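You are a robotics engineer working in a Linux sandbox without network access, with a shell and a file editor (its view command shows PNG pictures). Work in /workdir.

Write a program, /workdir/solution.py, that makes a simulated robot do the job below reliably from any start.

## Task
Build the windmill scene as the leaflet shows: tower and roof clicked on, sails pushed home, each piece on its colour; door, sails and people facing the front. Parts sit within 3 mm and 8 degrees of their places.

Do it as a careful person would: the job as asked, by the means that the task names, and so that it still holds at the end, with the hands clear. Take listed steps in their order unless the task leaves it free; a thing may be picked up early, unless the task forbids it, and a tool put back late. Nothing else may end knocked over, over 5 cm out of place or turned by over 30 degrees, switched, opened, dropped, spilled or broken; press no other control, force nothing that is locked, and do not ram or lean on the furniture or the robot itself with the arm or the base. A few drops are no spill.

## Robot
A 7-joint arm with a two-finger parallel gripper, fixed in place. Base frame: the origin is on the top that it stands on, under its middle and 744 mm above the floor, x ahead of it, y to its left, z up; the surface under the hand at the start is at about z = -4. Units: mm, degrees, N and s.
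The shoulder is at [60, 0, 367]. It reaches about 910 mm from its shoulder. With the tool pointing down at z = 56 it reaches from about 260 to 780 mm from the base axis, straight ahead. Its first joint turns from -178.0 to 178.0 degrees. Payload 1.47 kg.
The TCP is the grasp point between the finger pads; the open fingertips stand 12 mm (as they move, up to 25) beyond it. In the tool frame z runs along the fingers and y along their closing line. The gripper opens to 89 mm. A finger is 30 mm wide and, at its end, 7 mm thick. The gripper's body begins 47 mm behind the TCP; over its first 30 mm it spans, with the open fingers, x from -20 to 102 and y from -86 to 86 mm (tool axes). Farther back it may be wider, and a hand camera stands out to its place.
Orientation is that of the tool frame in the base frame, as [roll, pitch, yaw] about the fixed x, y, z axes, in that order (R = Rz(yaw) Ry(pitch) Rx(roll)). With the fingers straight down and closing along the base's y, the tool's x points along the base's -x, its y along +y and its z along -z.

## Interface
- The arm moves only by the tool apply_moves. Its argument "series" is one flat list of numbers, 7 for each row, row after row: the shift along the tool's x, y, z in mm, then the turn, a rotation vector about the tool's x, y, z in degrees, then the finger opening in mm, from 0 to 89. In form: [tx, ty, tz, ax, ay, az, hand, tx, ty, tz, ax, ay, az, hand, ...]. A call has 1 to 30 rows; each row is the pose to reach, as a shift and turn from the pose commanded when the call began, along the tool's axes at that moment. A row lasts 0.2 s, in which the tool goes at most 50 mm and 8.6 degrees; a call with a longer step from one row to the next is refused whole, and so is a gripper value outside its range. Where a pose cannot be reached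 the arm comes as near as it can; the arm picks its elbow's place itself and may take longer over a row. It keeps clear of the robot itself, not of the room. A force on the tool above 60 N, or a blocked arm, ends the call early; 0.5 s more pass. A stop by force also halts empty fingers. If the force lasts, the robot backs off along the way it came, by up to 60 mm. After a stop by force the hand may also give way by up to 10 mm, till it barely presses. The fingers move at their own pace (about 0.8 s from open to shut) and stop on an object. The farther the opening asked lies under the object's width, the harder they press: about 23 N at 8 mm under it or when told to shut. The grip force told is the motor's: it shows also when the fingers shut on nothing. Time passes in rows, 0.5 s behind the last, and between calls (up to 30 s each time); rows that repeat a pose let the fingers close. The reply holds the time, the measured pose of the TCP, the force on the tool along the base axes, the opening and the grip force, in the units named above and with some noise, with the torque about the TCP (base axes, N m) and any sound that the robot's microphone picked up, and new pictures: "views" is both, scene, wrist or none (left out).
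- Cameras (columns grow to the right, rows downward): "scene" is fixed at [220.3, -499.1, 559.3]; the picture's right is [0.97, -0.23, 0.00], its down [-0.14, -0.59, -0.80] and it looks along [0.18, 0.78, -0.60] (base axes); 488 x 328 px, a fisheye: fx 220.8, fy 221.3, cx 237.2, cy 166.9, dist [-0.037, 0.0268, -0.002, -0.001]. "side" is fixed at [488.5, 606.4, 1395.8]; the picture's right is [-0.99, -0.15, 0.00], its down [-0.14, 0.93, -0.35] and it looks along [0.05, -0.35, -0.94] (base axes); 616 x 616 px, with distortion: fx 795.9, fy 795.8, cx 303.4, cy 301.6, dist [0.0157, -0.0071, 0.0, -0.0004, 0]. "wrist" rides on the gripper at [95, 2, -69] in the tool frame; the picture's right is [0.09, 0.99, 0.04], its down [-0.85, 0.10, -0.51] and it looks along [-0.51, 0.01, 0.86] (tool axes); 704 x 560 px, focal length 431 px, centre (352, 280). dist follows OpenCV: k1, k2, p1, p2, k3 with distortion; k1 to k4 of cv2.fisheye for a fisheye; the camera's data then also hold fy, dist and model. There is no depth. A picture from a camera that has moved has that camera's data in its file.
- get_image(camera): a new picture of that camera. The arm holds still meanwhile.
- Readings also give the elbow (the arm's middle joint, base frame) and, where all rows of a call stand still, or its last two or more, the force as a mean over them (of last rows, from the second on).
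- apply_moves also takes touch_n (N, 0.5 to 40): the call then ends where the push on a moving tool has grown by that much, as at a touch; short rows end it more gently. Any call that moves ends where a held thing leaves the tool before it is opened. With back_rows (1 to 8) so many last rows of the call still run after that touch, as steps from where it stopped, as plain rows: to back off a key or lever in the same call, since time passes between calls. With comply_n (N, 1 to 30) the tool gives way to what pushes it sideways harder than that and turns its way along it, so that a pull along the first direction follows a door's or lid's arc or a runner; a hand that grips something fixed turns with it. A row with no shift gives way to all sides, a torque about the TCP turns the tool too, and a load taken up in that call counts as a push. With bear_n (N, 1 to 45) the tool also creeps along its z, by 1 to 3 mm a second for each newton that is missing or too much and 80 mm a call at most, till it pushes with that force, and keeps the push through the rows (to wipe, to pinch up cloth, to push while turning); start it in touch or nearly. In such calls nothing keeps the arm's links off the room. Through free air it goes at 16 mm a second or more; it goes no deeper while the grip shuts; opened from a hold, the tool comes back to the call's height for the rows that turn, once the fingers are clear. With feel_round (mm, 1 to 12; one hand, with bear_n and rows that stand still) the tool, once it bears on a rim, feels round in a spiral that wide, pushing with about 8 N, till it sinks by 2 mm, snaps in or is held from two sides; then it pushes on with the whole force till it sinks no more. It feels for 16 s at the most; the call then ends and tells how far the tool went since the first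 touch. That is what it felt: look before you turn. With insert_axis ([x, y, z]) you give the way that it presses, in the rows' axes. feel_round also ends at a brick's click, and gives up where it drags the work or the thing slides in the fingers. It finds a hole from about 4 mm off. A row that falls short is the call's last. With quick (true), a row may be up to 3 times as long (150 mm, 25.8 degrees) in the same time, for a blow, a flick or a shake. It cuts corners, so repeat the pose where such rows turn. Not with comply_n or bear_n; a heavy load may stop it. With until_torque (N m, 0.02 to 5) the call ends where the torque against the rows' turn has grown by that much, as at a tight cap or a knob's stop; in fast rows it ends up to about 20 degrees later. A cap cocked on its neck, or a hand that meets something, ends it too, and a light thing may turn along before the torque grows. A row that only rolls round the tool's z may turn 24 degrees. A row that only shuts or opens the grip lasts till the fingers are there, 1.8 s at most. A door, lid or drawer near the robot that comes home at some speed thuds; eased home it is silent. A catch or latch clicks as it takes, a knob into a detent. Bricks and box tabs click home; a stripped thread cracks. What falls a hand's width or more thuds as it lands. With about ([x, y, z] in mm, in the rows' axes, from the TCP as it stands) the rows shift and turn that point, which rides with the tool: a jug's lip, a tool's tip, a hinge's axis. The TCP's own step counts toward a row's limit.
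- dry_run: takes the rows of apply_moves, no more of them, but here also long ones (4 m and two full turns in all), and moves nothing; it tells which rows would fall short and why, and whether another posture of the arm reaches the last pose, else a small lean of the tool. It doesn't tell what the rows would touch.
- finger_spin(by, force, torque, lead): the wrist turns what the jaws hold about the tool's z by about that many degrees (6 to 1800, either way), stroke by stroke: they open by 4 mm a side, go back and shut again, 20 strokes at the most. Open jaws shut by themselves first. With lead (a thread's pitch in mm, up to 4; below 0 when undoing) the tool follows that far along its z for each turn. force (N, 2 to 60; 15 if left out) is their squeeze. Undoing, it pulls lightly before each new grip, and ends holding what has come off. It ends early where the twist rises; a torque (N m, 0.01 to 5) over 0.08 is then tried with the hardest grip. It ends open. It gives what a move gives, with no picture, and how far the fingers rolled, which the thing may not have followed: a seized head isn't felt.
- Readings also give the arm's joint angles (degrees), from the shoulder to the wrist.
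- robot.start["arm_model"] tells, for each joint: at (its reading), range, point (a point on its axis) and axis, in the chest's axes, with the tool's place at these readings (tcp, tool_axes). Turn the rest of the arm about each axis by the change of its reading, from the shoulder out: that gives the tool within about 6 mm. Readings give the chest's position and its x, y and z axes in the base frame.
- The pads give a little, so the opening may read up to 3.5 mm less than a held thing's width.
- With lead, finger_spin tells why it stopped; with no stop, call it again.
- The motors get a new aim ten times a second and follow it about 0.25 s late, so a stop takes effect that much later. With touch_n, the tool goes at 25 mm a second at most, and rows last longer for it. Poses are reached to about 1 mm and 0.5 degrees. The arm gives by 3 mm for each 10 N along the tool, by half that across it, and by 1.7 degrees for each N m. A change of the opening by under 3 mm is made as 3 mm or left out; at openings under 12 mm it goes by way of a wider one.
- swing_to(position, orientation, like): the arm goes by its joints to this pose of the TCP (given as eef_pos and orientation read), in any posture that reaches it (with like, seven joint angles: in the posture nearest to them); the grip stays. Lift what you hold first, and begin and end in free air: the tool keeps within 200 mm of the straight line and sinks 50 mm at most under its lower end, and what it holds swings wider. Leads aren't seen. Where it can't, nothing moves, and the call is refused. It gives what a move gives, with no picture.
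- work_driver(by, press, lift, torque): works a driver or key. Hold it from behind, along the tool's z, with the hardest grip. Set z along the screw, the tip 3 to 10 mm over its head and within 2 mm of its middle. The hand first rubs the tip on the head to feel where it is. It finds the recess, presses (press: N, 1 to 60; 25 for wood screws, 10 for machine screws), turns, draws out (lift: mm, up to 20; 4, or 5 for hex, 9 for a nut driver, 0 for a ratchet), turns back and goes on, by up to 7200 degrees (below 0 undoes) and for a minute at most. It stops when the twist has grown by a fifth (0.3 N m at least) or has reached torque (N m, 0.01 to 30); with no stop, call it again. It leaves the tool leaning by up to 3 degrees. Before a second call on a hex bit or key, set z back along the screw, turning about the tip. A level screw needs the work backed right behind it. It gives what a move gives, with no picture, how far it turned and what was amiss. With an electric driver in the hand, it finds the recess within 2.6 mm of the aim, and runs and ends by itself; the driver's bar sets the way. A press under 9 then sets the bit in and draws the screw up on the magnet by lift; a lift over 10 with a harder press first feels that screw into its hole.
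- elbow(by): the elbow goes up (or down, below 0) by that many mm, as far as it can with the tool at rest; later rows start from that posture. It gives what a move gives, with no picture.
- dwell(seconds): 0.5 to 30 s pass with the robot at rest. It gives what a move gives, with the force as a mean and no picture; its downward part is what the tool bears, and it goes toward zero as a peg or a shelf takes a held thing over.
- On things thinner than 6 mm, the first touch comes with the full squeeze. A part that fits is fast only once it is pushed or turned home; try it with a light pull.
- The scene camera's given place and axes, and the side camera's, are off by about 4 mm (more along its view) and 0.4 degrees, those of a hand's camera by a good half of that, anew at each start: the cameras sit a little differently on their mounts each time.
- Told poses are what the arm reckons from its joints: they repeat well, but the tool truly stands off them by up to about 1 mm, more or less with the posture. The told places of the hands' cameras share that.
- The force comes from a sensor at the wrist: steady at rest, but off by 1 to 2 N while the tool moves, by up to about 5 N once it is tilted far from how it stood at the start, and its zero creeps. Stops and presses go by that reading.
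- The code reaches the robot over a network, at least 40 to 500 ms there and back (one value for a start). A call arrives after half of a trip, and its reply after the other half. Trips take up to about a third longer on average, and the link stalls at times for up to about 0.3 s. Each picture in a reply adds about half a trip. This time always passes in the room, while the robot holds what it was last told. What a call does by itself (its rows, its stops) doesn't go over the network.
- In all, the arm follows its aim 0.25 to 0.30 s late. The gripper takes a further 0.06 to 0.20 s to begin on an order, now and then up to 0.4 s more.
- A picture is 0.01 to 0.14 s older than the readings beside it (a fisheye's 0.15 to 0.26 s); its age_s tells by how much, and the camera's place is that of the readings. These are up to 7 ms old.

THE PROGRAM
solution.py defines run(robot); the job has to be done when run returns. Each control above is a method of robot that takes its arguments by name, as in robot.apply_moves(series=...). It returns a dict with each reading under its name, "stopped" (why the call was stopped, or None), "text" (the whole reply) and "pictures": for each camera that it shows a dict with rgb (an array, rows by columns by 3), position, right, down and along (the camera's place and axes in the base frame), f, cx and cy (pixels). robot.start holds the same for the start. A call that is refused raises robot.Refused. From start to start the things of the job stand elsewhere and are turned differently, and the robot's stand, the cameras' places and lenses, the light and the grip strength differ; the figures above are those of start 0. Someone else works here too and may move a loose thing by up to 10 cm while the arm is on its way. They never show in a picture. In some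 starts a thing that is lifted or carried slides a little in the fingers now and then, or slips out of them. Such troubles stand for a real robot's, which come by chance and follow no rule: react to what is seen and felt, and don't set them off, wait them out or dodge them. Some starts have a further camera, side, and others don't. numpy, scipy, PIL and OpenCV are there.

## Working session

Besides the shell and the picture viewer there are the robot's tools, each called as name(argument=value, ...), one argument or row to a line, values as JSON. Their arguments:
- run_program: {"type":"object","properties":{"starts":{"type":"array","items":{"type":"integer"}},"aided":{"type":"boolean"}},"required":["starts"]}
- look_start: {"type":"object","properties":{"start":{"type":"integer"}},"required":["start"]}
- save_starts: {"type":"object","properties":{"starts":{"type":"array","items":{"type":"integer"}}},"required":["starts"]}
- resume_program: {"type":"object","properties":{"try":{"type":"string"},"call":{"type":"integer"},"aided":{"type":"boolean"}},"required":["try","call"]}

Start 0 reads:
time_s: 0.0
eef_pos: [359.6, 337.5, 337.2]
orientation: [-179.9, 0.0, -180.0]
contact_force: [0.0, 0.0, 0.0]
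moment: [0.0, 0.0, 0.0]
grip_width: 88.8
gripper_force: 0.1
joint angles: [42.1, -3.8, 6.2, 119.5, 0.4, 64.3, -131.9]
elbow: [79.9, 25.9, 663.1]
chest position: [0.1, 0.0, 366.9]
chest axes: [[1.0, -0.0005, 0.0], [0.0005, 1.0, 0.0], [0.0, 0.0, 1.0]]
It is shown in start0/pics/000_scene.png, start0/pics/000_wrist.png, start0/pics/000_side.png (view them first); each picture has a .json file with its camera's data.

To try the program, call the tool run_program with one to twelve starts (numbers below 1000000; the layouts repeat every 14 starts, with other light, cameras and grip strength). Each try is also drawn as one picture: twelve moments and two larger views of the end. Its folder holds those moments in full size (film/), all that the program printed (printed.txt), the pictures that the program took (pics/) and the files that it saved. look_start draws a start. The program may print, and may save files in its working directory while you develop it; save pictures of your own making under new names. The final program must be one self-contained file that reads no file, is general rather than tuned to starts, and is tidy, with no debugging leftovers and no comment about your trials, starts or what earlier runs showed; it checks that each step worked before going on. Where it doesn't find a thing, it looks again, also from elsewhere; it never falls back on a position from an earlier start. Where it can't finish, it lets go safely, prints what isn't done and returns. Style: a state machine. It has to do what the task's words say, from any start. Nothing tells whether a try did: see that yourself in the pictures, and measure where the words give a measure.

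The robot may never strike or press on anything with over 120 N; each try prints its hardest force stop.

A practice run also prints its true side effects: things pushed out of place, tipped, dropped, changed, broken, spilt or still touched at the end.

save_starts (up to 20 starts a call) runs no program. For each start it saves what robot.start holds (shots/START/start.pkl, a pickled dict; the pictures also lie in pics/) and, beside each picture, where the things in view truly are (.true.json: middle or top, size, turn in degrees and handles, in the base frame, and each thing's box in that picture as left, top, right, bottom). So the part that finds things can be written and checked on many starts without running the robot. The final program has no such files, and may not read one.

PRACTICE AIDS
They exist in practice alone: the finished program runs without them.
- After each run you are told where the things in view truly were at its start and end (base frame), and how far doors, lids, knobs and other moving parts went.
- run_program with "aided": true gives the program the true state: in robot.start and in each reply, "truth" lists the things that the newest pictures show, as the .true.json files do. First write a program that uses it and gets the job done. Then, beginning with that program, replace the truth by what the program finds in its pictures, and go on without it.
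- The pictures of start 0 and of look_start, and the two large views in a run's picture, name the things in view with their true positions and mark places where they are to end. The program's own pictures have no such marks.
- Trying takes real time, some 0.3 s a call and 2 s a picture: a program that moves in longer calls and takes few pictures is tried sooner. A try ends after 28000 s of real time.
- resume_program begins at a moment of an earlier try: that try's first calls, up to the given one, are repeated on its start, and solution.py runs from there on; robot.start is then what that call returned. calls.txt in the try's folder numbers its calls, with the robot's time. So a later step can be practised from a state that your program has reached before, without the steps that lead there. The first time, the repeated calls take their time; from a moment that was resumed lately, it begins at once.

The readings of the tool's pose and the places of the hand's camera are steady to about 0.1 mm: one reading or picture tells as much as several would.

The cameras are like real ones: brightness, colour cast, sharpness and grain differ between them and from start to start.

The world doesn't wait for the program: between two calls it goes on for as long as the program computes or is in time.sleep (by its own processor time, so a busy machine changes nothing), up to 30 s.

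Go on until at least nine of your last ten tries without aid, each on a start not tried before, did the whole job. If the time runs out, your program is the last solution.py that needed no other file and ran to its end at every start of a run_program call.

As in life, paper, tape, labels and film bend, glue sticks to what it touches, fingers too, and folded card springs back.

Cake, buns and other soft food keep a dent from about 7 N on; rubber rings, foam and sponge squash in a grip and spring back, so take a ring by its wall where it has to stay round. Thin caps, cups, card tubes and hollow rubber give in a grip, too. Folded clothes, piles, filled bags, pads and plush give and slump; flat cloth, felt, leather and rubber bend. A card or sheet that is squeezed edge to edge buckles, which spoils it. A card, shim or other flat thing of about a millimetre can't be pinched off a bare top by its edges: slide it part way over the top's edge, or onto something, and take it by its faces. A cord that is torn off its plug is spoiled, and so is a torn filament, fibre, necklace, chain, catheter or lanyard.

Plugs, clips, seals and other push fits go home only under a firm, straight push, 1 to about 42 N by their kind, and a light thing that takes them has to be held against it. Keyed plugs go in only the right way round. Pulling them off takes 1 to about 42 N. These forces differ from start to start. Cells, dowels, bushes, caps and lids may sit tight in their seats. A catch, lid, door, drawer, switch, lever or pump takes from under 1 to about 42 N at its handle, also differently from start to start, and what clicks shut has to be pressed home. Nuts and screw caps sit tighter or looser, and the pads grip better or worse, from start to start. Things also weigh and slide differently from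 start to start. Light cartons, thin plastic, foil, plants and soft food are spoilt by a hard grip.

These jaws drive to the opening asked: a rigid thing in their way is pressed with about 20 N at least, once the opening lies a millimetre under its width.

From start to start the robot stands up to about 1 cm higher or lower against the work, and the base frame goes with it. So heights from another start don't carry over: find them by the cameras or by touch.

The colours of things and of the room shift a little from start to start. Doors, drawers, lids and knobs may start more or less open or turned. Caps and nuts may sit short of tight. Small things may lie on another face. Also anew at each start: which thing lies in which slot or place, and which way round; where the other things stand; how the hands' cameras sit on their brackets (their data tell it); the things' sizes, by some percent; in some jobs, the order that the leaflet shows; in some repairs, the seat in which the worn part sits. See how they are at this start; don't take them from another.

```bash
cd /workdir && ls -laR . | head -50 && cat start0/pics/*.json; nproc; free -g; python3 -c "import cv2, scipy, numpy; print(cv2.__version__, scipy.__version__, numpy.__version__)"; python3 --version
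```

```text
.:
total 16
drwxr-xr-x  4 agent agent 4096 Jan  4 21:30 .
drwxr-xr-x 22 root  root  4096 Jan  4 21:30 ..
drwxr-xr-x  2 agent agent 4096 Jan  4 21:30 pics
drwxr-xr-x  3 agent agent 4096 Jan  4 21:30 start0

./pics:
total 8
drwxr-xr-x 2 agent agent 4096 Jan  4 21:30 .
drwxr-xr-x 4 agent agent 4096 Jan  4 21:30 ..

./start0:
total 12
drwxr-xr-x 3 agent agent 4096 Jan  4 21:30 .
drwxr-xr-x 4 agent agent 4096 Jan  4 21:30 ..
drwxr-xr-x 2 agent agent 4096 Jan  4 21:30 pics

./start0/pics:
total 1320
drwxr-xr-x 2 agent agent   4096 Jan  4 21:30 .
drwxr-xr-x 3 agent agent   4096 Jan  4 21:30 ..
-rw-r--r-- 1 agent agent    268 Jan  1  1970 000_scene.json
-rw-r--r-- 1 agent agent 226745 Jan  1  1970 000_scene.png
-rw-r--r-- 1 agent agent    272 Jan  1  1970 000_side.json
-rw-r--r-- 1 agent agent 536708 Jan  1  1970 000_side.png
-rw-r--r-- 1 agent agent    196 Jan  1  1970 000_wrist.json
-rw-r--r-- 1 agent agent 560647 Jan  1  1970 000_wrist.png
{"position": [220.3, -499.1, 559.3], "right": [0.974, -0.2265, 0.0], "down": [-0.137, -0.5893, -0.7962], "along": [0.1803, 0.7755, -0.605], "f": 220.8, "cx": 237.2, "cy": 166.9, "fy": 221.3, "dist": [-0.037, 0.0268, -0.002, -0.001], "model": "fisheye", "age_s": 0.216}{"position": [488.5, 606.4, 1395.8], "right": [-0.9893, -0.1461, 0.0], "down": [-0.1367, 0.9252, -0.354], "along": [0.0517, -0.3502, -0.9352], "f": 795.9, "cx": 303.4, "cy": 301.6, "fy": 795.8, "dist": [0.0157, -0.0071, 0.0, -0.0004, 0], "model": "radial", "age_s": 0.029}{"position": [265.0, 338.9, 406.7], "right": [-0.0942, 0.9945, -0.0461], "down": [0.8535, 0.1046, 0.5105], "along": [0.5125, 0.0088, -0.8586], "f": 431.1, "cx": 352.0, "cy": 280.0, "age_s": 0.044}2
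               total        used        free      shared  buff/cache   available
Mem:               3           0           3           0           0           3
Swap:              0           0           0
4.12.0 1.16.1 2.3.5
Python 3.13.15
```

View /workdir/start0/pics/000_scene.png

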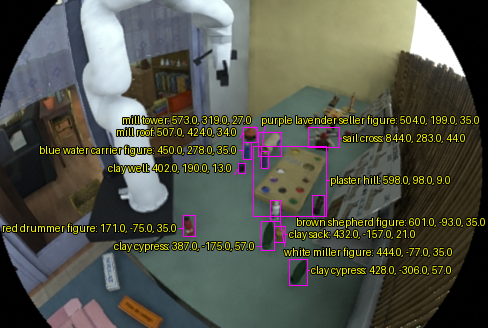

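View /workdir/start0/pics/000_wrist.png

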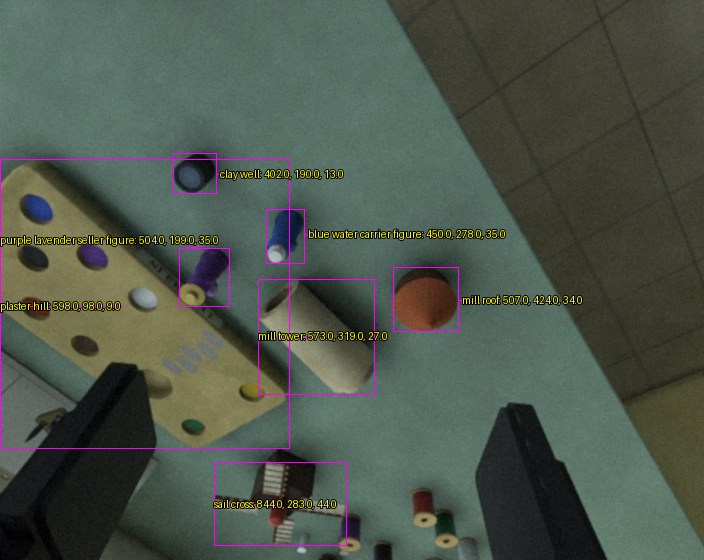

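View /workdir/start0/pics/000_side.png

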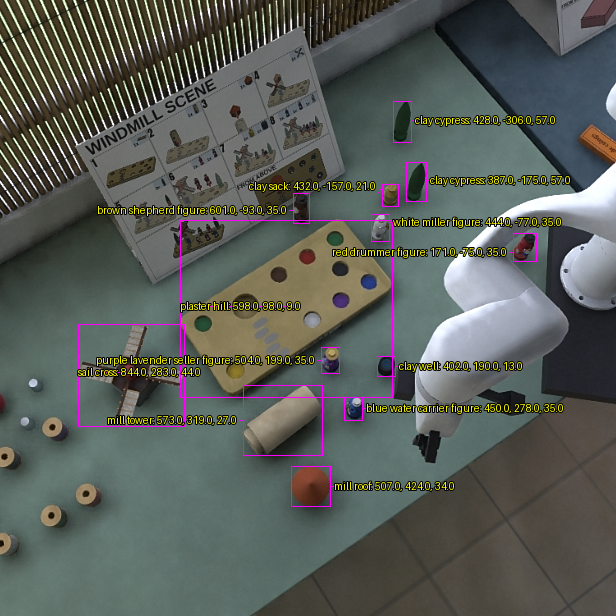

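save_starts(
  starts=[0,1,2,3,4,5,6,7,8,9,10,11,12,13],
)

```text
shots/0: start.pkl, pics/000_scene.true.json, pics/000_wrist.true.json, pics/000_side.true.json
shots/1: start.pkl, pics/000_scene.true.json, pics/000_wrist.true.json, pics/000_side.true.json
shots/2: start.pkl, pics/000_scene.true.json, pics/000_wrist.true.json, pics/000_side.true.json
shots/3: start.pkl, pics/000_scene.true.json, pics/000_wrist.true.json, pics/000_side.true.json
shots/4: start.pkl, pics/000_scene.true.json, pics/000_wrist.true.json, pics/000_side.true.json
shots/5: start.pkl, pics/000_scene.true.json, pics/000_wrist.true.json, pics/000_side.true.json
shots/6: start.pkl, pics/000_scene.true.json, pics/000_wrist.true.json, pics/000_side.true.json
shots/7: start.pkl, pics/000_scene.true.json, pics/000_wrist.true.json, pics/000_side.true.json
shots/8: start.pkl, pics/000_scene.true.json, pics/000_wrist.true.json, pics/000_side.true.json
shots/9: start.pkl, pics/000_scene.true.json, pics/000_wrist.true.json, pics/000_side.true.json
shots/10: start.pkl, pics/000_scene.true.json, pics/000_wrist.true.json, pics/000_side.true.json
shots/11: start.pkl, pics/000_scene.true.json, pics/000_wrist.true.json, pics/000_side.true.json
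shots/12: start.pkl, pics/000_scene.true.json, pics/000_wrist.true.json, pics/000_side.true.json
shots/13: start.pkl, pics/000_scene.true.json, pics/000_wrist.true.json, pics/000_side.true.json
```

look_start(
  start=1,
)

```text
time_s: 0.0
eef_pos: [260.9, 382.2, 295.0]
orientation: [-179.9, 0.0, -179.9]
contact_force: [0.0, 0.0, 0.0]
moment: [0.0, 0.0, 0.0]
grip_width: 88.9
gripper_force: 0.0
joint angles: [56.4, -5.0, 5.8, 128.0, 0.6, 57.1, -118.2]
elbow: [70.1, 25.0, 663.0]
chest position: [-0.1, 0.0, 367.1]
chest axes: [[1.0, 0.0004, 0.0], [-0.0004, 1.0, 0.0], [0.0, 0.0, 1.0]]
pictures: runs/002_start1/pics/000_scene.png, runs/002_start1/pics/000_wrist.png, runs/002_start1/pics/000_side.png
```

```bash
cd /workdir && cat shots/0/pics/000_side.true.json; echo; python3 -c "
import pickle
d=pickle.load(open('shots/0/start.pkl','rb'))
for k,v in d.items():
    if k=='pictures':
        for c,p in v.items(): print(c,{a:(b if a!='rgb' else b.shape) for a,b in p.items()})
    else: print(k,':',v)
"
```

```text
{"time_s": 0.0, "things": [{"name": "plaster hill", "centre": [598.0, 98.0, 9.0], "size": [370.0, 178.0, 26.0], "yaw": -137.0, "tilt": 0, "foot_top_z": [-4.0, 22.0], "box": [180, 220, 392, 397]}, {"name": "sail cross", "centre": [844.0, 283.0, 44.0], "size": [159.0, 159.0, 78.0], "yaw": 41.0, "tilt": 0, "foot_top_z": [5.0, 83.0], "box": [78, 324, 184, 426]}, {"name": "clay cypress", "centre": [428.0, -306.0, 57.0], "size": [29.0, 29.0, 121.0], "yaw": -134.0, "tilt": 0, "foot_top_z": [-4.0, 118.0], "box": [393, 101, 411, 142]}, {"name": "clay cypress", "centre": [387.0, -175.0, 57.0], "size": [29.0, 29.0, 121.0], "yaw": -144.0, "tilt": 0, "foot_top_z": [-4.0, 118.0], "box": [406, 162, 426, 201]}, {"name": "brown shepherd figure", "centre": [601.0, -93.0, 35.0],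 "size": [29.0, 33.0, 78.0], "yaw": 136.0, "tilt": 0, "foot_top_z": [-4.0, 74.0], "box": [293, 193, 309, 223]}, {"name": "red drummer figure", "centre": [171.0, -75.0, 35.0], "size": [29.0, 33.0, 78.0], "yaw": -166.0, "tilt": 0, "foot_top_z": [-4.0, 74.0], "box": [513, 233, 536, 261]}, {"name": "clay well", "centre": [402.0, 190.0, 13.0], "size": [29.0, 29.0, 32.0], "yaw": 133.0, "tilt": 0, "foot_top_z": [-4.0, 29.0], "box": [377, 356, 395, 376]}, {"name": "clay sack", "centre": [432.0, -157.0, 21.0], "size": [29.0, 29.0, 50.0], "yaw": 162.0, "tilt": 0, "foot_top_z": [-4.0, 46.0], "box": [382, 184, 398, 206]}, {"name": "white miller figure", "centre": [444.0, -77.0, 35.0], "size": [29.0, 33.0, 78.0], "yaw": -90.0, "tilt": 0, "foot_top_z": [-4.0, 74.0], "box": [371, 214, 389, 241]}, {"name": "purple lavender seller figure", "centre": [504.0, 199.0, 35.0], "size": [29.0, 33.0, 78.0], "yaw": 127.0, "tilt": 0, "foot_top_z": [-4.0, 74.0], "box": [321, 347, 339, 373]}, {"name": "blue water carrier figure", "centre": [450.0, 278.0, 35.0], "size": [29.0, 33.0, 78.0], "yaw": 103.0, "tilt": 0, "foot_top_z": [-4.0, 74.0], "box": [344, 397, 362, 420]}, {"name": "mill tower", "centre": [573.0, 319.0, 27.0], "size": [63.0, 63.0, 135.0], "yaw": -135.0, "tilt": 91, "foot_top_z": [-6.0, 59.0], "box": [243, 385, 322, 455]}, {"name": "mill roof", "centre": [507.0, 424.0, 34.0], "size": [65.0, 65.0, 75.0], "yaw": 27.0, "tilt": 0, "foot_top_z": [-4.0, 71.0], "box": [291, 466, 330, 506]}]}
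stopped : None
text : time_s: 0.0
eef_pos: [359.6, 337.5, 337.2]
orientation: [-179.9, 0.0, -180.0]
contact_force: [0.0, 0.0, 0.0]
moment: [0.0, 0.0, 0.0]
grip_width: 88.8
gripper_force: 0.1
joint angles: [42.1, -3.8, 6.2, 119.5, 0.4, 64.3, -131.9]
elbow: [79.9, 25.9, 663.1]
chest position: [0.1, 0.0, 366.9]
chest axes: [[1.0, -0.0005, 0.0], [0.0005, 1.0, 0.0], [0.0, 0.0, 1.0]]
time_s : 0.0
eef_pos : [359.6, 337.5, 337.2]
orientation : [-179.9, 0.0, -180.0]
contact_force : [0.0, 0.0, 0.0]
moment : [0.0, 0.0, 0.0]
grip_width : 88.8
gripper_force : 0.1
joint angles : [42.1, -3.8, 6.2, 119.5, 0.4, 64.3, -131.9]
elbow : [79.9, 25.9, 663.1]
chest position : [0.1, 0.0, 366.9]
chest axes : [[1.0, -0.0005, 0.0], [0.0005, 1.0, 0.0], [0.0, 0.0, 1.0]]
scene {'position': array([ 220.3, -499.1,  559.3]), 'right': array([ 0.974 , -0.2265,  0.    ]), 'down': array([-0.137 , -0.5893, -0.7962]), 'along': array([ 0.1803,  0.7755, -0.605 ]), 'f': 220.8, 'cx': 237.2, 'cy': 166.9, 'fy': 221.3, 'dist': array([-0.037 ,  0.0268, -0.002 , -0.001 ]), 'model': 'fisheye', 'age_s': 0.216, 'rgb': (328, 488, 3)}
wrist {'position': array([265. , 338.9, 406.7]), 'right': array([-0.0942,  0.9945, -0.0461]), 'down': array([0.8535, 0.1046, 0.5105]), 'along': array([ 0.5125,  0.0088, -0.8586]), 'f': 431.1, 'cx': 352.0, 'cy': 280.0, 'age_s': 0.044, 'rgb': (560, 704, 3)}
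side {'position': array([ 488.5,  606.4, 1395.8]), 'right': array([-0.9893, -0.1461,  0.    ]), 'down': array([-0.1367,  0.9252, -0.354 ]), 'along': array([ 0.0517, -0.3502, -0.9352]), 'f': 795.9, 'cx': 303.4, 'cy': 301.6, 'fy': 795.8, 'dist': array([ 0.0157, -0.0071,  0.    , -0.0004,  0.    ]), 'model': 'radial', 'age_s': 0.029, 'rgb': (616, 616, 3)}
arm_model : {'at': [42.11, -3.79, 6.2, 119.5, 0.37, 64.28, -131.87], 'range': [[-175.0, 175.0], [-116.0, 118.0], [-175.0, 175.0], [-3.0, 181.0], [-175.0, 175.0], [-95.0, 178.0], [-175.0, 175.0]], 'point': [[60.0, 0.0, 0.0], [60.0, 0.0, 0.0], [45.6, -13.0, 292.4], [80.5, 26.1, 295.8], [308.5, 281.2, 216.9], [308.5, 281.2, 216.9], [359.3, 337.7, 119.9]], 'axis': [[0.0, 0.0, 1.0], [-0.6706, 0.7418, 0.0], [-0.049, -0.0443, 0.9978], [-0.7466, 0.6653, -0.0071], [0.6016, 0.6705, -0.4342], [-0.7447, 0.6674, -0.0013], [0.0008, -0.0011, -1.0]], 'slides': [False, False, False, False, False, False, False], 'tcp': [359.4, 337.6, -29.9], 'tool_axes': [[-1.0, 0.0, -0.0008], [0.0, 1.0, -0.0011], [0.0008, -0.0011, -1.0]]}
```

View /workdir/runs/002_start1/pics/000_side.png

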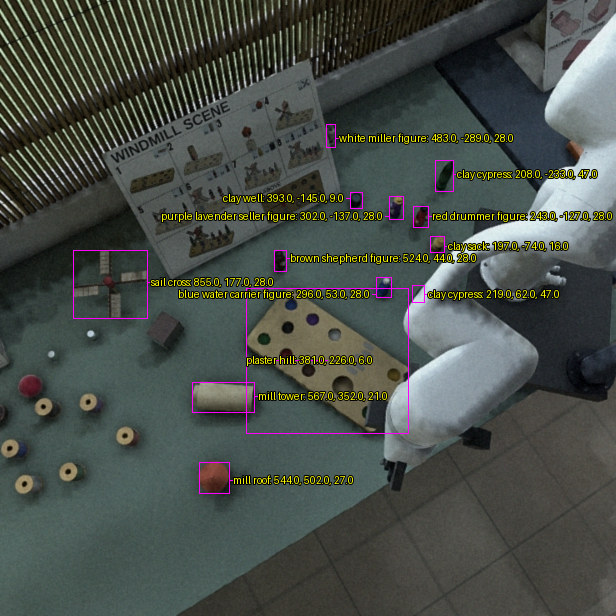

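```bash
cd /workdir && mkdir -p tools tmp && cat > tools/lst.py <<'E'
import json,sys,pickle
for s in map(int,sys.argv[1:]):
    T={}
    for c in ['scene','wrist','side']:
        try: d=json.load(open(f'shots/{s}/pics/000_{c}.true.json'))
        except: continue
        for t in d['things']:
            T[(t['name'],tuple(t['centre']))]=t
    d=pickle.load(open(f'shots/{s}/start.pkl','rb'))
    print('== start',s,d['eef_pos'],list(d['pictures']))
    for k in sorted(T):
        t=T[k]
        print('  %-30s'%t['name'],[int(x) for x in t['centre']],[int(x) for x in t['size']],'yaw',int(t['yaw']),'tilt',t['tilt'],[int(x) for x in t['foot_top_z']], {a:b for a,b in t.items() if a not in('name','centre','size','yaw','tilt','foot_top_z','box')} or '')
E
python3 tools/lst.py 0 1 2 3 4 5 6 7 8 9 10 11 12 13
python3 - <<'E'
import pickle,numpy as np,cv2
for g,ss in enumerate([(0,1,2,3,4,5),(6,7,8,9,10,11),(12,13)]):
    ims=[]
    for s in ss:
        d=pickle.load(open(f'/workdir/shots/{s}/start.pkl','rb'))
        im=cv2.resize(d['pictures']['side']['rgb'][:,:,::-1],(616,616)).copy()
        cv2.putText(im,str(s),(10,600),0,1,(0,255,255),2)
        ims.append(im)
    while len(ims)%3: ims.append(ims[0]*0)
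    cv2.imwrite(f'/workdir/tmp/sides{g}.png',np.vstack([np.hstack(ims[i:i+3]) for i in range(0,len(ims),3)]))
E
```

```text
== start 0 [359.6, 337.5, 337.2] ['scene', 'wrist', 'side']
  blue water carrier figure      [450, 278, 35] [29, 33, 78] yaw 103 tilt 0 [-4, 74] 
  brown shepherd figure          [601, -93, 35] [29, 33, 78] yaw 136 tilt 0 [-4, 74] 
  clay cypress                   [387, -175, 57] [29, 29, 121] yaw -144 tilt 0 [-4, 118] 
  clay cypress                   [428, -306, 57] [29, 29, 121] yaw -134 tilt 0 [-4, 118] 
  clay sack                      [432, -157, 21] [29, 29, 50] yaw 162 tilt 0 [-4, 46] 
  clay well                      [402, 190, 13] [29, 29, 32] yaw 133 tilt 0 [-4, 29] 
  mill roof                      [507, 424, 34] [65, 65, 75] yaw 27 tilt 0 [-4, 71] 
  mill tower                     [573, 319, 27] [63, 63, 135] yaw -135 tilt 91 [-6, 59] 
  plaster hill                   [598, 98, 9] [370, 178, 26] yaw -137 tilt 0 [-4, 22] 
  purple lavender seller figure  [504, 199, 35] [29, 33, 78] yaw 127 tilt 0 [-4, 74] 
  red drummer figure             [171, -75, 35] [29, 33, 78] yaw -166 tilt 0 [-4, 74] 
  sail cross                     [844, 283, 44] [159, 159, 78] yaw 41 tilt 0 [5, 83] 
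  white miller figure            [444, -77, 35] [29, 33, 78] yaw -90 tilt 0 [-4, 74] 
== start 1 [260.9, 382.2, 295.0] ['scene', 'wrist', 'side']
  blue water carrier figure      [296, 53, 28] [25, 28, 67] yaw -48 tilt 0 [-5, 62] 
  brown shepherd figure          [524, 44, 28] [25, 28, 67] yaw -129 tilt 0 [-5, 62] 
  clay cypress                   [208, -233, 47] [25, 25, 104] yaw -119 tilt 0 [-5, 99] 
  clay cypress                   [219, 62, 47] [25, 25, 104] yaw -137 tilt 0 [-5, 99] 
  clay sack                      [197, -74, 16] [25, 25, 43] yaw -126 tilt 0 [-5, 38] 
  clay well                      [393, -145, 9] [25, 25, 28] yaw -161 tilt 0 [-5, 23] 
  mill roof                      [544, 502, 27] [56, 56, 64] yaw -94 tilt 0 [-5, 59] 
  mill tower                     [567, 352, 21] [54, 54, 116] yaw -171 tilt 91 [-7, 49] 
  plaster hill                   [381, 226, 6] [318, 152, 22] yaw -23 tilt 0 [-5, 17] 
  purple lavender seller figure  [302, -137, 28] [25, 28, 67] yaw 111 tilt 0 [-5, 62] 
  red drummer figure             [243, -127, 28] [25, 28, 67] yaw -108 tilt 0 [-5, 62] 
  sail cross                     [855, 177, 28] [137, 137, 67] yaw -26 tilt 0 [-5, 62] 
  white miller figure            [483, -289, 28] [25, 28, 67] yaw 166 tilt 0 [-5, 62] 
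== start 2 [452.8, 96.4, 333.6] ['scene', 'wrist', 'side']
  blue water carrier figure      [48, -292, 27] [25, 29, 68] yaw 103 tilt 0 [-6, 61] 
  brown shepherd figure          [122, -336, 27] [25, 29, 68] yaw 43 tilt 0 [-6, 61] 
  clay cypress                   [105, -252, 46] [25, 25, 105] yaw -139 tilt 0 [-6, 99] 
  clay cypress                   [180, -331, 46] [25, 25, 105] yaw 178 tilt 0 [-6, 99] 
  clay sack                      [394, -107, 15] [25, 25, 43] yaw 28 tilt 0 [-6, 37] 
  clay well                      [127, -407, 8] [25, 25, 28] yaw -1 tilt 0 [-6, 22] 
  mill roof                      [724, -66, 26] [56, 56, 65] yaw -118 tilt 0 [-6, 58] 
  mill tower                     [732, -254, 20] [54, 54, 117] yaw 83 tilt 91 [-9, 48] 
  plaster hill                   [549, -268, 5] [321, 154, 23] yaw 93 tilt 0 [-6, 16] 
  purple lavender seller figure  [358, -320, 27] [25, 29, 68] yaw 98 tilt 0 [-6, 61] 
  red drummer figure             [-12, -493, 27] [25, 29, 68] yaw 27 tilt 0 [-6, 61] 
  sail cross                     [732, -418, 35] [138, 138, 68] yaw -107 tilt 1 [0, 70] 
  white miller figure            [-4, -348, 27] [25, 29, 68] yaw 78 tilt 0 [-6, 61] 
== start 3 [461.1, 263.2, 245.1] ['scene', 'wrist', 'side']
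  blue water carrier figure      [212, -6, 29] [29, 32, 76] yaw 57 tilt 0 [-9, 67] 
  brown shepherd figure          [299, -256, 29] [29, 32, 76] yaw 165 tilt 0 [-9, 67] 
  clay cypress                   [377, -133, 51] [29, 29, 118] yaw -142 tilt 0 [-9, 110] 
  clay cypress                   [510, -290, 51] [29, 29, 118] yaw -100 tilt 0 [-9, 110] 
  clay sack                      [509, -133, 16] [29, 29, 49] yaw -34 tilt 0 [-9, 40] 
  clay well                      [425, -123, 7] [29, 29, 32] yaw -56 tilt 0 [-9, 23] 
  mill roof                      [677, 380, 28] [63, 63, 73] yaw 82 tilt 0 [-9, 64] 
  mill tower                     [500, 270, 21] [61, 61, 132] yaw 16 tilt 91 [-11, 53] 
  plaster hill                   [564, 73, 4] [361, 173, 25] yaw -143 tilt 0 [-9, 17] 
  purple lavender seller figure  [258, -168, 29] [29, 32, 76] yaw -92 tilt 0 [-9, 67] 
  red drummer figure             [362, -259, 29] [29, 32, 76] yaw -161 tilt 0 [-9, 67] 
  sail cross                     [802, 279, 24] [155, 155, 76] yaw 104 tilt 36 [-58, 106] 
  sail holder                    [838, 209, 16] [63, 63, 49] yaw -117 tilt 0 [-9, 40] 
  white miller figure            [312, 46, 29] [29, 32, 76] yaw -95 tilt 0 [-9, 67] 
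== start 4 [474.5, 244.7, 312.0] ['scene', 'wrist', 'side']
  blue water carrier figure      [327, 149, 29] [29, 33, 78] yaw 67 tilt 0 [-9, 68] 
  brown shepherd figure          [323, -189, 29] [29, 33, 78] yaw 114 tilt 0 [-9, 68] 
  clay cypress                   [215, -56, 51] [29, 29, 121] yaw -169 tilt 0 [-9, 111] 
  clay cypress                   [330, -245, 51] [29, 29, 121] yaw -113 tilt 0 [-9, 111] 
  clay sack                      [190, -351, 15] [29, 29, 50] yaw -109 tilt 0 [-9, 40] 
  clay well                      [230, -253, 7] [29, 29, 32] yaw -91 tilt 0 [-9, 23] 
  mill roof                      [593, 456, 28] [65, 65, 74] yaw -139 tilt 0 [-9, 65] 
  mill tower                     [382, 242, 21] [63, 63, 135] yaw -71 tilt 91 [-12, 53] 
  plaster hill                   [454, 29, 3] [369, 177, 26] yaw -130 tilt 0 [-9, 16] 
  purple cotton reel             [714, 389, 11] [31, 31, 42] yaw -91 tilt 0 [-9, 32] 
  purple lavender seller figure  [289, -273, 29] [29, 33, 78] yaw 145 tilt 0 [-9, 68] 
  red cotton reel                [700, 449, 11] [31, 31, 42] yaw -125 tilt 0 [-9, 32] 
  red drummer figure             [213, -208, 29] [29, 33, 78] yaw 40 tilt 0 [-9, 68] 
  sail cross                     [694, 244, 38] [159, 159, 78] yaw -152 tilt 0 [-1, 77] 
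  sail holder                    [694, 244, 15] [65, 65, 50] yaw -106 tilt 0 [-9, 40] 
  white miller figure            [407, -208, 29] [29, 33, 78] yaw -160 tilt 0 [-9, 68] 
== start 5 [523.9, -104.6, 262.6] ['scene', 'wrist', 'side']
  blue water carrier figure      [368, 133, 29] [25, 28, 67] yaw 175 tilt 0 [-5, 62] 
  brown shepherd figure          [460, 69, 29] [25, 28, 67] yaw 58 tilt 0 [-5, 62] 
  clay cypress                   [271, 54, 47] [25, 25, 104] yaw -159 tilt 0 [-5, 99] 
  clay cypress                   [396, -94, 47] [25, 25, 104] yaw -152 tilt 0 [-5, 99] 
  clay sack                      [391, -160, 17] [25, 25, 43] yaw 1 tilt 0 [-5, 38] 
  clay well                      [246, -28, 9] [25, 25, 28] yaw 166 tilt 0 [-5, 23] 
  leaflet                        [676, -93, 130] [427, 196, 269] yaw -136 tilt 0 [-5, 265] 
  mill roof                      [699, 537, 27] [56, 56, 64] yaw -90 tilt 0 [-5, 59] 
  mill tower                     [602, 404, 21] [54, 54, 116] yaw -162 tilt 91 [-7, 49] 
  plaster hill                   [502, 255, 6] [318, 152, 22] yaw 133 tilt 0 [-5, 18] 
  purple lavender seller figure  [554, -1, 29] [25, 28, 67] yaw 130 tilt 0 [-5, 62] 
  red drummer figure             [227, -211, 29] [25, 28, 67] yaw -115 tilt 0 [-5, 62] 
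  sail cross                     [805, 324, 36] [137, 137, 67] yaw -85 tilt 0 [3, 70] 
  white miller figure            [331, -59, 29] [25, 28, 67] yaw -68 tilt 0 [-5, 62] 
== start 6 [454.8, 127.9, 346.8] ['scene', 'wrist', 'side']
  blue water carrier figure      [441, 231, 34] [28, 31, 74] yaw 17 tilt 0 [-3, 71] 
  brown shepherd figure          [364, 46, 34] [28, 31, 74] yaw -21 tilt 0 [-3, 71] 
  clay cypress                   [441, 77, 54] [28, 28, 115] yaw -100 tilt 0 [-3, 112] 
  clay cypress                   [444, -18, 54] [28, 28, 115] yaw -70 tilt 0 [-3, 112] 
  clay sack                      [190, 20, 20] [28, 28, 47] yaw 109 tilt 0 [-3, 44] 
  clay well                      [468, 293, 12] [28, 28, 31] yaw 142 tilt 0 [-3, 28] 
  leaflet                        [613, 328, 127] [413, 189, 261] yaw -94 tilt 0 [-3, 257] 
  mill roof                      [350, 649, 32] [61, 61, 71] yaw -45 tilt 0 [-3, 68] 
  mill tower                     [150, 581, 25] [59, 59, 128] yaw 130 tilt 91 [-6, 56] 
  plaster hill                   [210, 363, 9] [350, 168, 25] yaw 173 tilt 0 [-3, 21] 
  purple lavender seller figure  [267, -104, 34] [28, 31, 74] yaw 85 tilt 0 [-3, 71] 
  red drummer figure             [420, 135, 34] [28, 31, 74] yaw -164 tilt 0 [-3, 71] 
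  sail cross                     [511, 649, 42] [151, 151, 74] yaw 157 tilt 0 [5, 79] 
  white miller figure            [304, 170, 34] [28, 31, 74] yaw -107 tilt 0 [-3, 71] 
== start 7 [26.5, 468.6, 286.7] ['scene', 'wrist', 'side']
  blue water carrier figure      [110, 253, 32] [29, 33, 78] yaw -106 tilt 0 [-7, 71] 
  brown shepherd figure          [231, 49, 32] [29, 33, 78] yaw 175 tilt 0 [-7, 71] 
  clay cypress                   [202, 277, 53] [29, 29, 121] yaw -107 tilt 0 [-7, 114] 
  clay cypress                   [438, 20, 53] [29, 29, 121] yaw -117 tilt 0 [-7, 114] 
  clay sack                      [251, -55, 18] [29, 29, 50] yaw 152 tilt 0 [-7, 42] 
  clay well                      [368, 270, 9] [29, 29, 32] yaw -53 tilt 0 [-7, 25] 
  mill roof                      [191, 609, 30] [65, 65, 75] yaw -26 tilt 0 [-7, 67] 
  mill tower                     [218, 717, 23] [63, 63, 135] yaw 179 tilt 91 [-10, 56] 
  plaster hill                   [187, 452, 6] [370, 178, 26] yaw -2 tilt 0 [-7, 19] 
  purple lavender seller figure  [344, 217, 32] [29, 33, 78] yaw -110 tilt 0 [-7, 71] 
  red drummer figure             [342, 57, 32] [29, 33, 78] yaw 6 tilt 0 [-7, 71] 
  sail cross                     [404, 659, 40] [159, 159, 78] yaw 68 tilt 0 [1, 79] 
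  white miller figure            [435, 256, 32] [29, 33, 78] yaw 170 tilt 0 [-7, 71] 
== start 8 [261.8, 364.1, 243.7] ['scene', 'wrist', 'side']
  blue water carrier figure      [359, 91, 29] [26, 29, 70] yaw -132 tilt 0 [-6, 64] 
  brown shepherd figure          [355, -32, 29] [26, 29, 70] yaw 176 tilt 0 [-6, 64] 
  clay cypress                   [209, 156, 48] [26, 26, 108] yaw -123 tilt 0 [-6, 103] 
  clay cypress                   [266, 62, 48] [26, 26, 108] yaw -113 tilt 0 [-6, 103] 
  clay sack                      [414, 19, 17] [26, 26, 44] yaw -80 tilt 0 [-6, 39] 
  clay well                      [282, -135, 9] [26, 26, 29] yaw 113 tilt 0 [-6, 23] 
  leaflet                        [607, 255, 124] [410, 188, 259] yaw -93 tilt 0 [-6, 253] 
  mill roof                      [201, 314, 28] [58, 58, 67] yaw 5 tilt 0 [-6, 61] 
  mill tower                     [330, 614, 21] [56, 56, 121] yaw -7 tilt 91 [-8, 51] 
  plaster hill                   [373, 332, 6] [330, 158, 23] yaw -92 tilt 0 [-6, 18] 
  purple lavender seller figure  [294, -73, 29] [26, 29, 70] yaw -132 tilt 0 [-6, 64] 
  red drummer figure             [402, -120, 29] [26, 29, 70] yaw 78 tilt 0 [-6, 64] 
  sail cross                     [515, 600, 24] [142, 142, 70] yaw -178 tilt 36 [-51, 99] 
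  sail holder                    [452, 574, 17] [58, 58, 44] yaw -128 tilt 0 [-6, 39] 
  white miller figure            [428, 102, 29] [26, 29, 70] yaw 28 tilt 0 [-6, 64] 
== start 9 [448.7, -113.2, 296.3] ['scene', 'wrist', 'side']
  blue water carrier figure      [320, 214, 28] [27, 31, 73] yaw 130 tilt 0 [-8, 65] 
  brown shepherd figure          [478, -103, 28] [27, 31, 73] yaw -54 tilt 0 [-8, 65] 
  clay cypress                   [364, -151, 48] [27, 27, 114] yaw -115 tilt 0 [-8, 105] 
  clay cypress                   [434, -291, 48] [27, 27, 114] yaw -123 tilt 0 [-8, 105] 
  clay sack                      [336, 138, 15] [27, 27, 47] yaw 158 tilt 0 [-8, 38] 
  clay well                      [210, 119, 7] [27, 27, 30] yaw 48 tilt 0 [-8, 22] 
  leaflet                        [714, 3, 115] [391, 180, 247] yaw -130 tilt 0 [-8, 239] 
  mill roof                      [589, 353, 27] [61, 61, 70] yaw -34 tilt 0 [-8, 62] 
  mill tower                     [453, 429, 20] [59, 59, 127] yaw 175 tilt 91 [-11, 51] 
  plaster hill                   [486, 142, 4] [347, 166, 24] yaw -129 tilt 0 [-8, 16] 
  purple lavender seller figure  [293, -44, 28] [27, 31, 73] yaw -81 tilt 0 [-8, 65] 
  red drummer figure             [299, 276, 28] [27, 31, 73] yaw -119 tilt 0 [-8, 65] 
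  sail cross                     [708, 319, 36] [149, 149, 73] yaw -131 tilt 0 [0, 73] 
  white miller figure            [418, 329, 28] [27, 31, 73] yaw 94 tilt 0 [-8, 65] 
== start 10 [274.3, 293.0, 235.9] ['scene', 'wrist', 'side']
  blue water carrier figure      [430, -172, 30] [28, 31, 74] yaw 147 tilt 0 [-7, 66] 
  brown shepherd figure          [289, -24, 30] [28, 31, 74] yaw -92 tilt 0 [-7, 66] 
  clay cypress                   [197, -151, 50] [28, 28, 115] yaw -115 tilt 0 [-7, 107] 
  clay cypress                   [367, -129, 50] [28, 28, 115] yaw -148 tilt 0 [-7, 107] 
  clay sack                      [507, -231, 16] [28, 28, 47] yaw 46 tilt 0 [-7, 40] 
  clay well                      [255, 69, 8] [28, 28, 31] yaw 79 tilt 0 [-7, 24] 
  mill roof                      [554, 440, 28] [61, 61, 71] yaw -113 tilt 0 [-7, 63] 
  mill tower                     [416, 282, 21] [59, 59, 128] yaw -162 tilt 91 [-21, 64] 
  plaster hill                   [507, 115, 5] [350, 168, 25] yaw -134 tilt 0 [-7, 17] 
  purple lavender seller figure  [340, -173, 30] [28, 31, 74] yaw -90 tilt 0 [-7, 66] 
  red drummer figure             [321, -99, 30] [28, 31, 74] yaw 88 tilt 0 [-7, 66] 
  sail cross                     [707, 325, 38] [150, 150, 74] yaw -35 tilt 0 [1, 75] 
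  white miller figure            [213, -51, 30] [28, 31, 74] yaw -58 tilt 0 [-7, 66] 
== start 11 [256.1, 413.3, 285.4] ['scene', 'wrist', 'side']
  blue water carrier figure      [409, 318, 37] [28, 32, 75] yaw -135 tilt 0 [-1, 74] 
  brown shepherd figure          [417, 198, 37] [28, 32, 75] yaw 112 tilt 0 [-1, 74] 
  clay cypress                   [143, 315, 58] [28, 28, 116] yaw -117 tilt 0 [-1, 116] 
  clay cypress                   [447, 39, 58] [28, 28, 116] yaw -57 tilt 0 [-1, 116] 
  clay sack                      [280, 187, 23] [28, 28, 48] yaw -120 tilt 0 [-1, 47] 
  clay well                      [330, 158, 15] [28, 28, 31] yaw 120 tilt 0 [-1, 31] 
  leaflet                        [559, 391, 133] [422, 193, 266] yaw -87 tilt 0 [-1, 266] 
  mill roof                      [117, 764, 35] [62, 62, 72] yaw 63 tilt 0 [-1, 71] 
  mill tower                     [192, 632, 28] [60, 60, 130] yaw -166 tilt 91 [-3, 60] 
  plaster hill                   [198, 460, 12] [355, 170, 25] yaw 15 tilt 0 [-1, 24] 
  purple lavender seller figure  [350, 308, 37] [28, 32, 75] yaw 23 tilt 0 [-1, 74] 
  red drummer figure             [377, 263, 37] [28, 32, 75] yaw 46 tilt 0 [-1, 74] 
  sail cross                     [409, 741, 32] [153, 153, 75] yaw -4 tilt 36 [-49, 112] 
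  sail holder                    [351, 668, 23] [62, 62, 48] yaw -103 tilt 0 [-1, 47] 
  white miller figure            [160, 100, 37] [28, 32, 75] yaw -69 tilt 0 [-1, 74] 
== start 12 [246.7, 353.9, 319.7] ['scene', 'wrist', 'side']
  blue water carrier figure      [470, 362, 27] [26, 30, 70] yaw 96 tilt 0 [-8, 62] 
  brown shepherd figure          [553, 96, 27] [26, 30, 70] yaw -178 tilt 0 [-8, 62] 
  clay cypress                   [419, 52, 47] [26, 26, 110] yaw -73 tilt 0 [-8, 102] 
  clay cypress                   [435, 97, 47] [26, 26, 110] yaw -85 tilt 0 [-8, 102] 
  clay sack                      [359, 139, 15] [26, 26, 45] yaw -129 tilt 0 [-8, 37] 
  clay well                      [377, -21, 7] [26, 26, 29] yaw -29 tilt 0 [-8, 21] 
  leaflet                        [619, 390, 132] [443, 203, 280] yaw -95 tilt 0 [-8, 272] 
  mill roof                      [194, 496, 26] [59, 59, 68] yaw -38 tilt 0 [-8, 60] 
  mill tower                     [179, 385, 19] [57, 57, 122] yaw 27 tilt 91 [-10, 49] 
  plaster hill                   [359, 396, 4] [335, 160, 23] yaw -95 tilt 0 [-8, 16] 
  purple lavender seller figure  [406, 190, 27] [26, 30, 70] yaw -159 tilt 0 [-8, 62] 
  red drummer figure             [294, 53, 27] [26, 30, 70] yaw -157 tilt 0 [-8, 62] 
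  sail cross                     [432, 713, 35] [144, 144, 70] yaw -29 tilt 0 [0, 70] 
  white miller figure            [257, 24, 27] [26, 30, 70] yaw -127 tilt 0 [-8, 62] 
== start 13 [511.8, -18.6, 314.7] ['scene', 'wrist', 'side']
  blue water carrier figure      [395, -43, 32] [29, 33, 77] yaw 121 tilt 0 [-7, 70] 
  brown shepherd figure          [262, -82, 32] [29, 33, 77] yaw 27 tilt 0 [-7, 70] 
  clay cypress                   [338, 29, 53] [29, 29, 120] yaw -65 tilt 0 [-7, 113] 
  clay cypress                   [478, 54, 53] [29, 29, 120] yaw -54 tilt 0 [-7, 113] 
  clay sack                      [309, -62, 18] [29, 29, 49] yaw -3 tilt 0 [-7, 42] 
  clay well                      [441, 287, 9] [29, 29, 32] yaw -30 tilt 0 [-7, 25] 
  leaflet                        [568, 336, 130] [433, 198, 273] yaw -88 tilt 0 [-7, 266] 
  mill roof                      [221, 576, 30] [64, 64, 74] yaw -6 tilt 0 [-7, 67] 
  mill tower                     [98, 421, 23] [62, 62, 134] yaw 113 tilt 91 [-9, 55] 
  plaster hill                   [310, 337, 6] [365, 175, 26] yaw -91 tilt 0 [-7, 19] 
  purple lavender seller figure  [464, -25, 32] [29, 33, 77] yaw -74 tilt 0 [-7, 70] 
  red drummer figure             [413, 98, 32] [29, 33, 77] yaw 15 tilt 0 [-7, 70] 
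  sail cross                     [392, 656, 32] [157, 157, 77] yaw -179 tilt 0 [-7, 70] 
  white miller figure            [182, 40, 32] [29, 33, 77] yaw 138 tilt 0 [-7, 70] 
```

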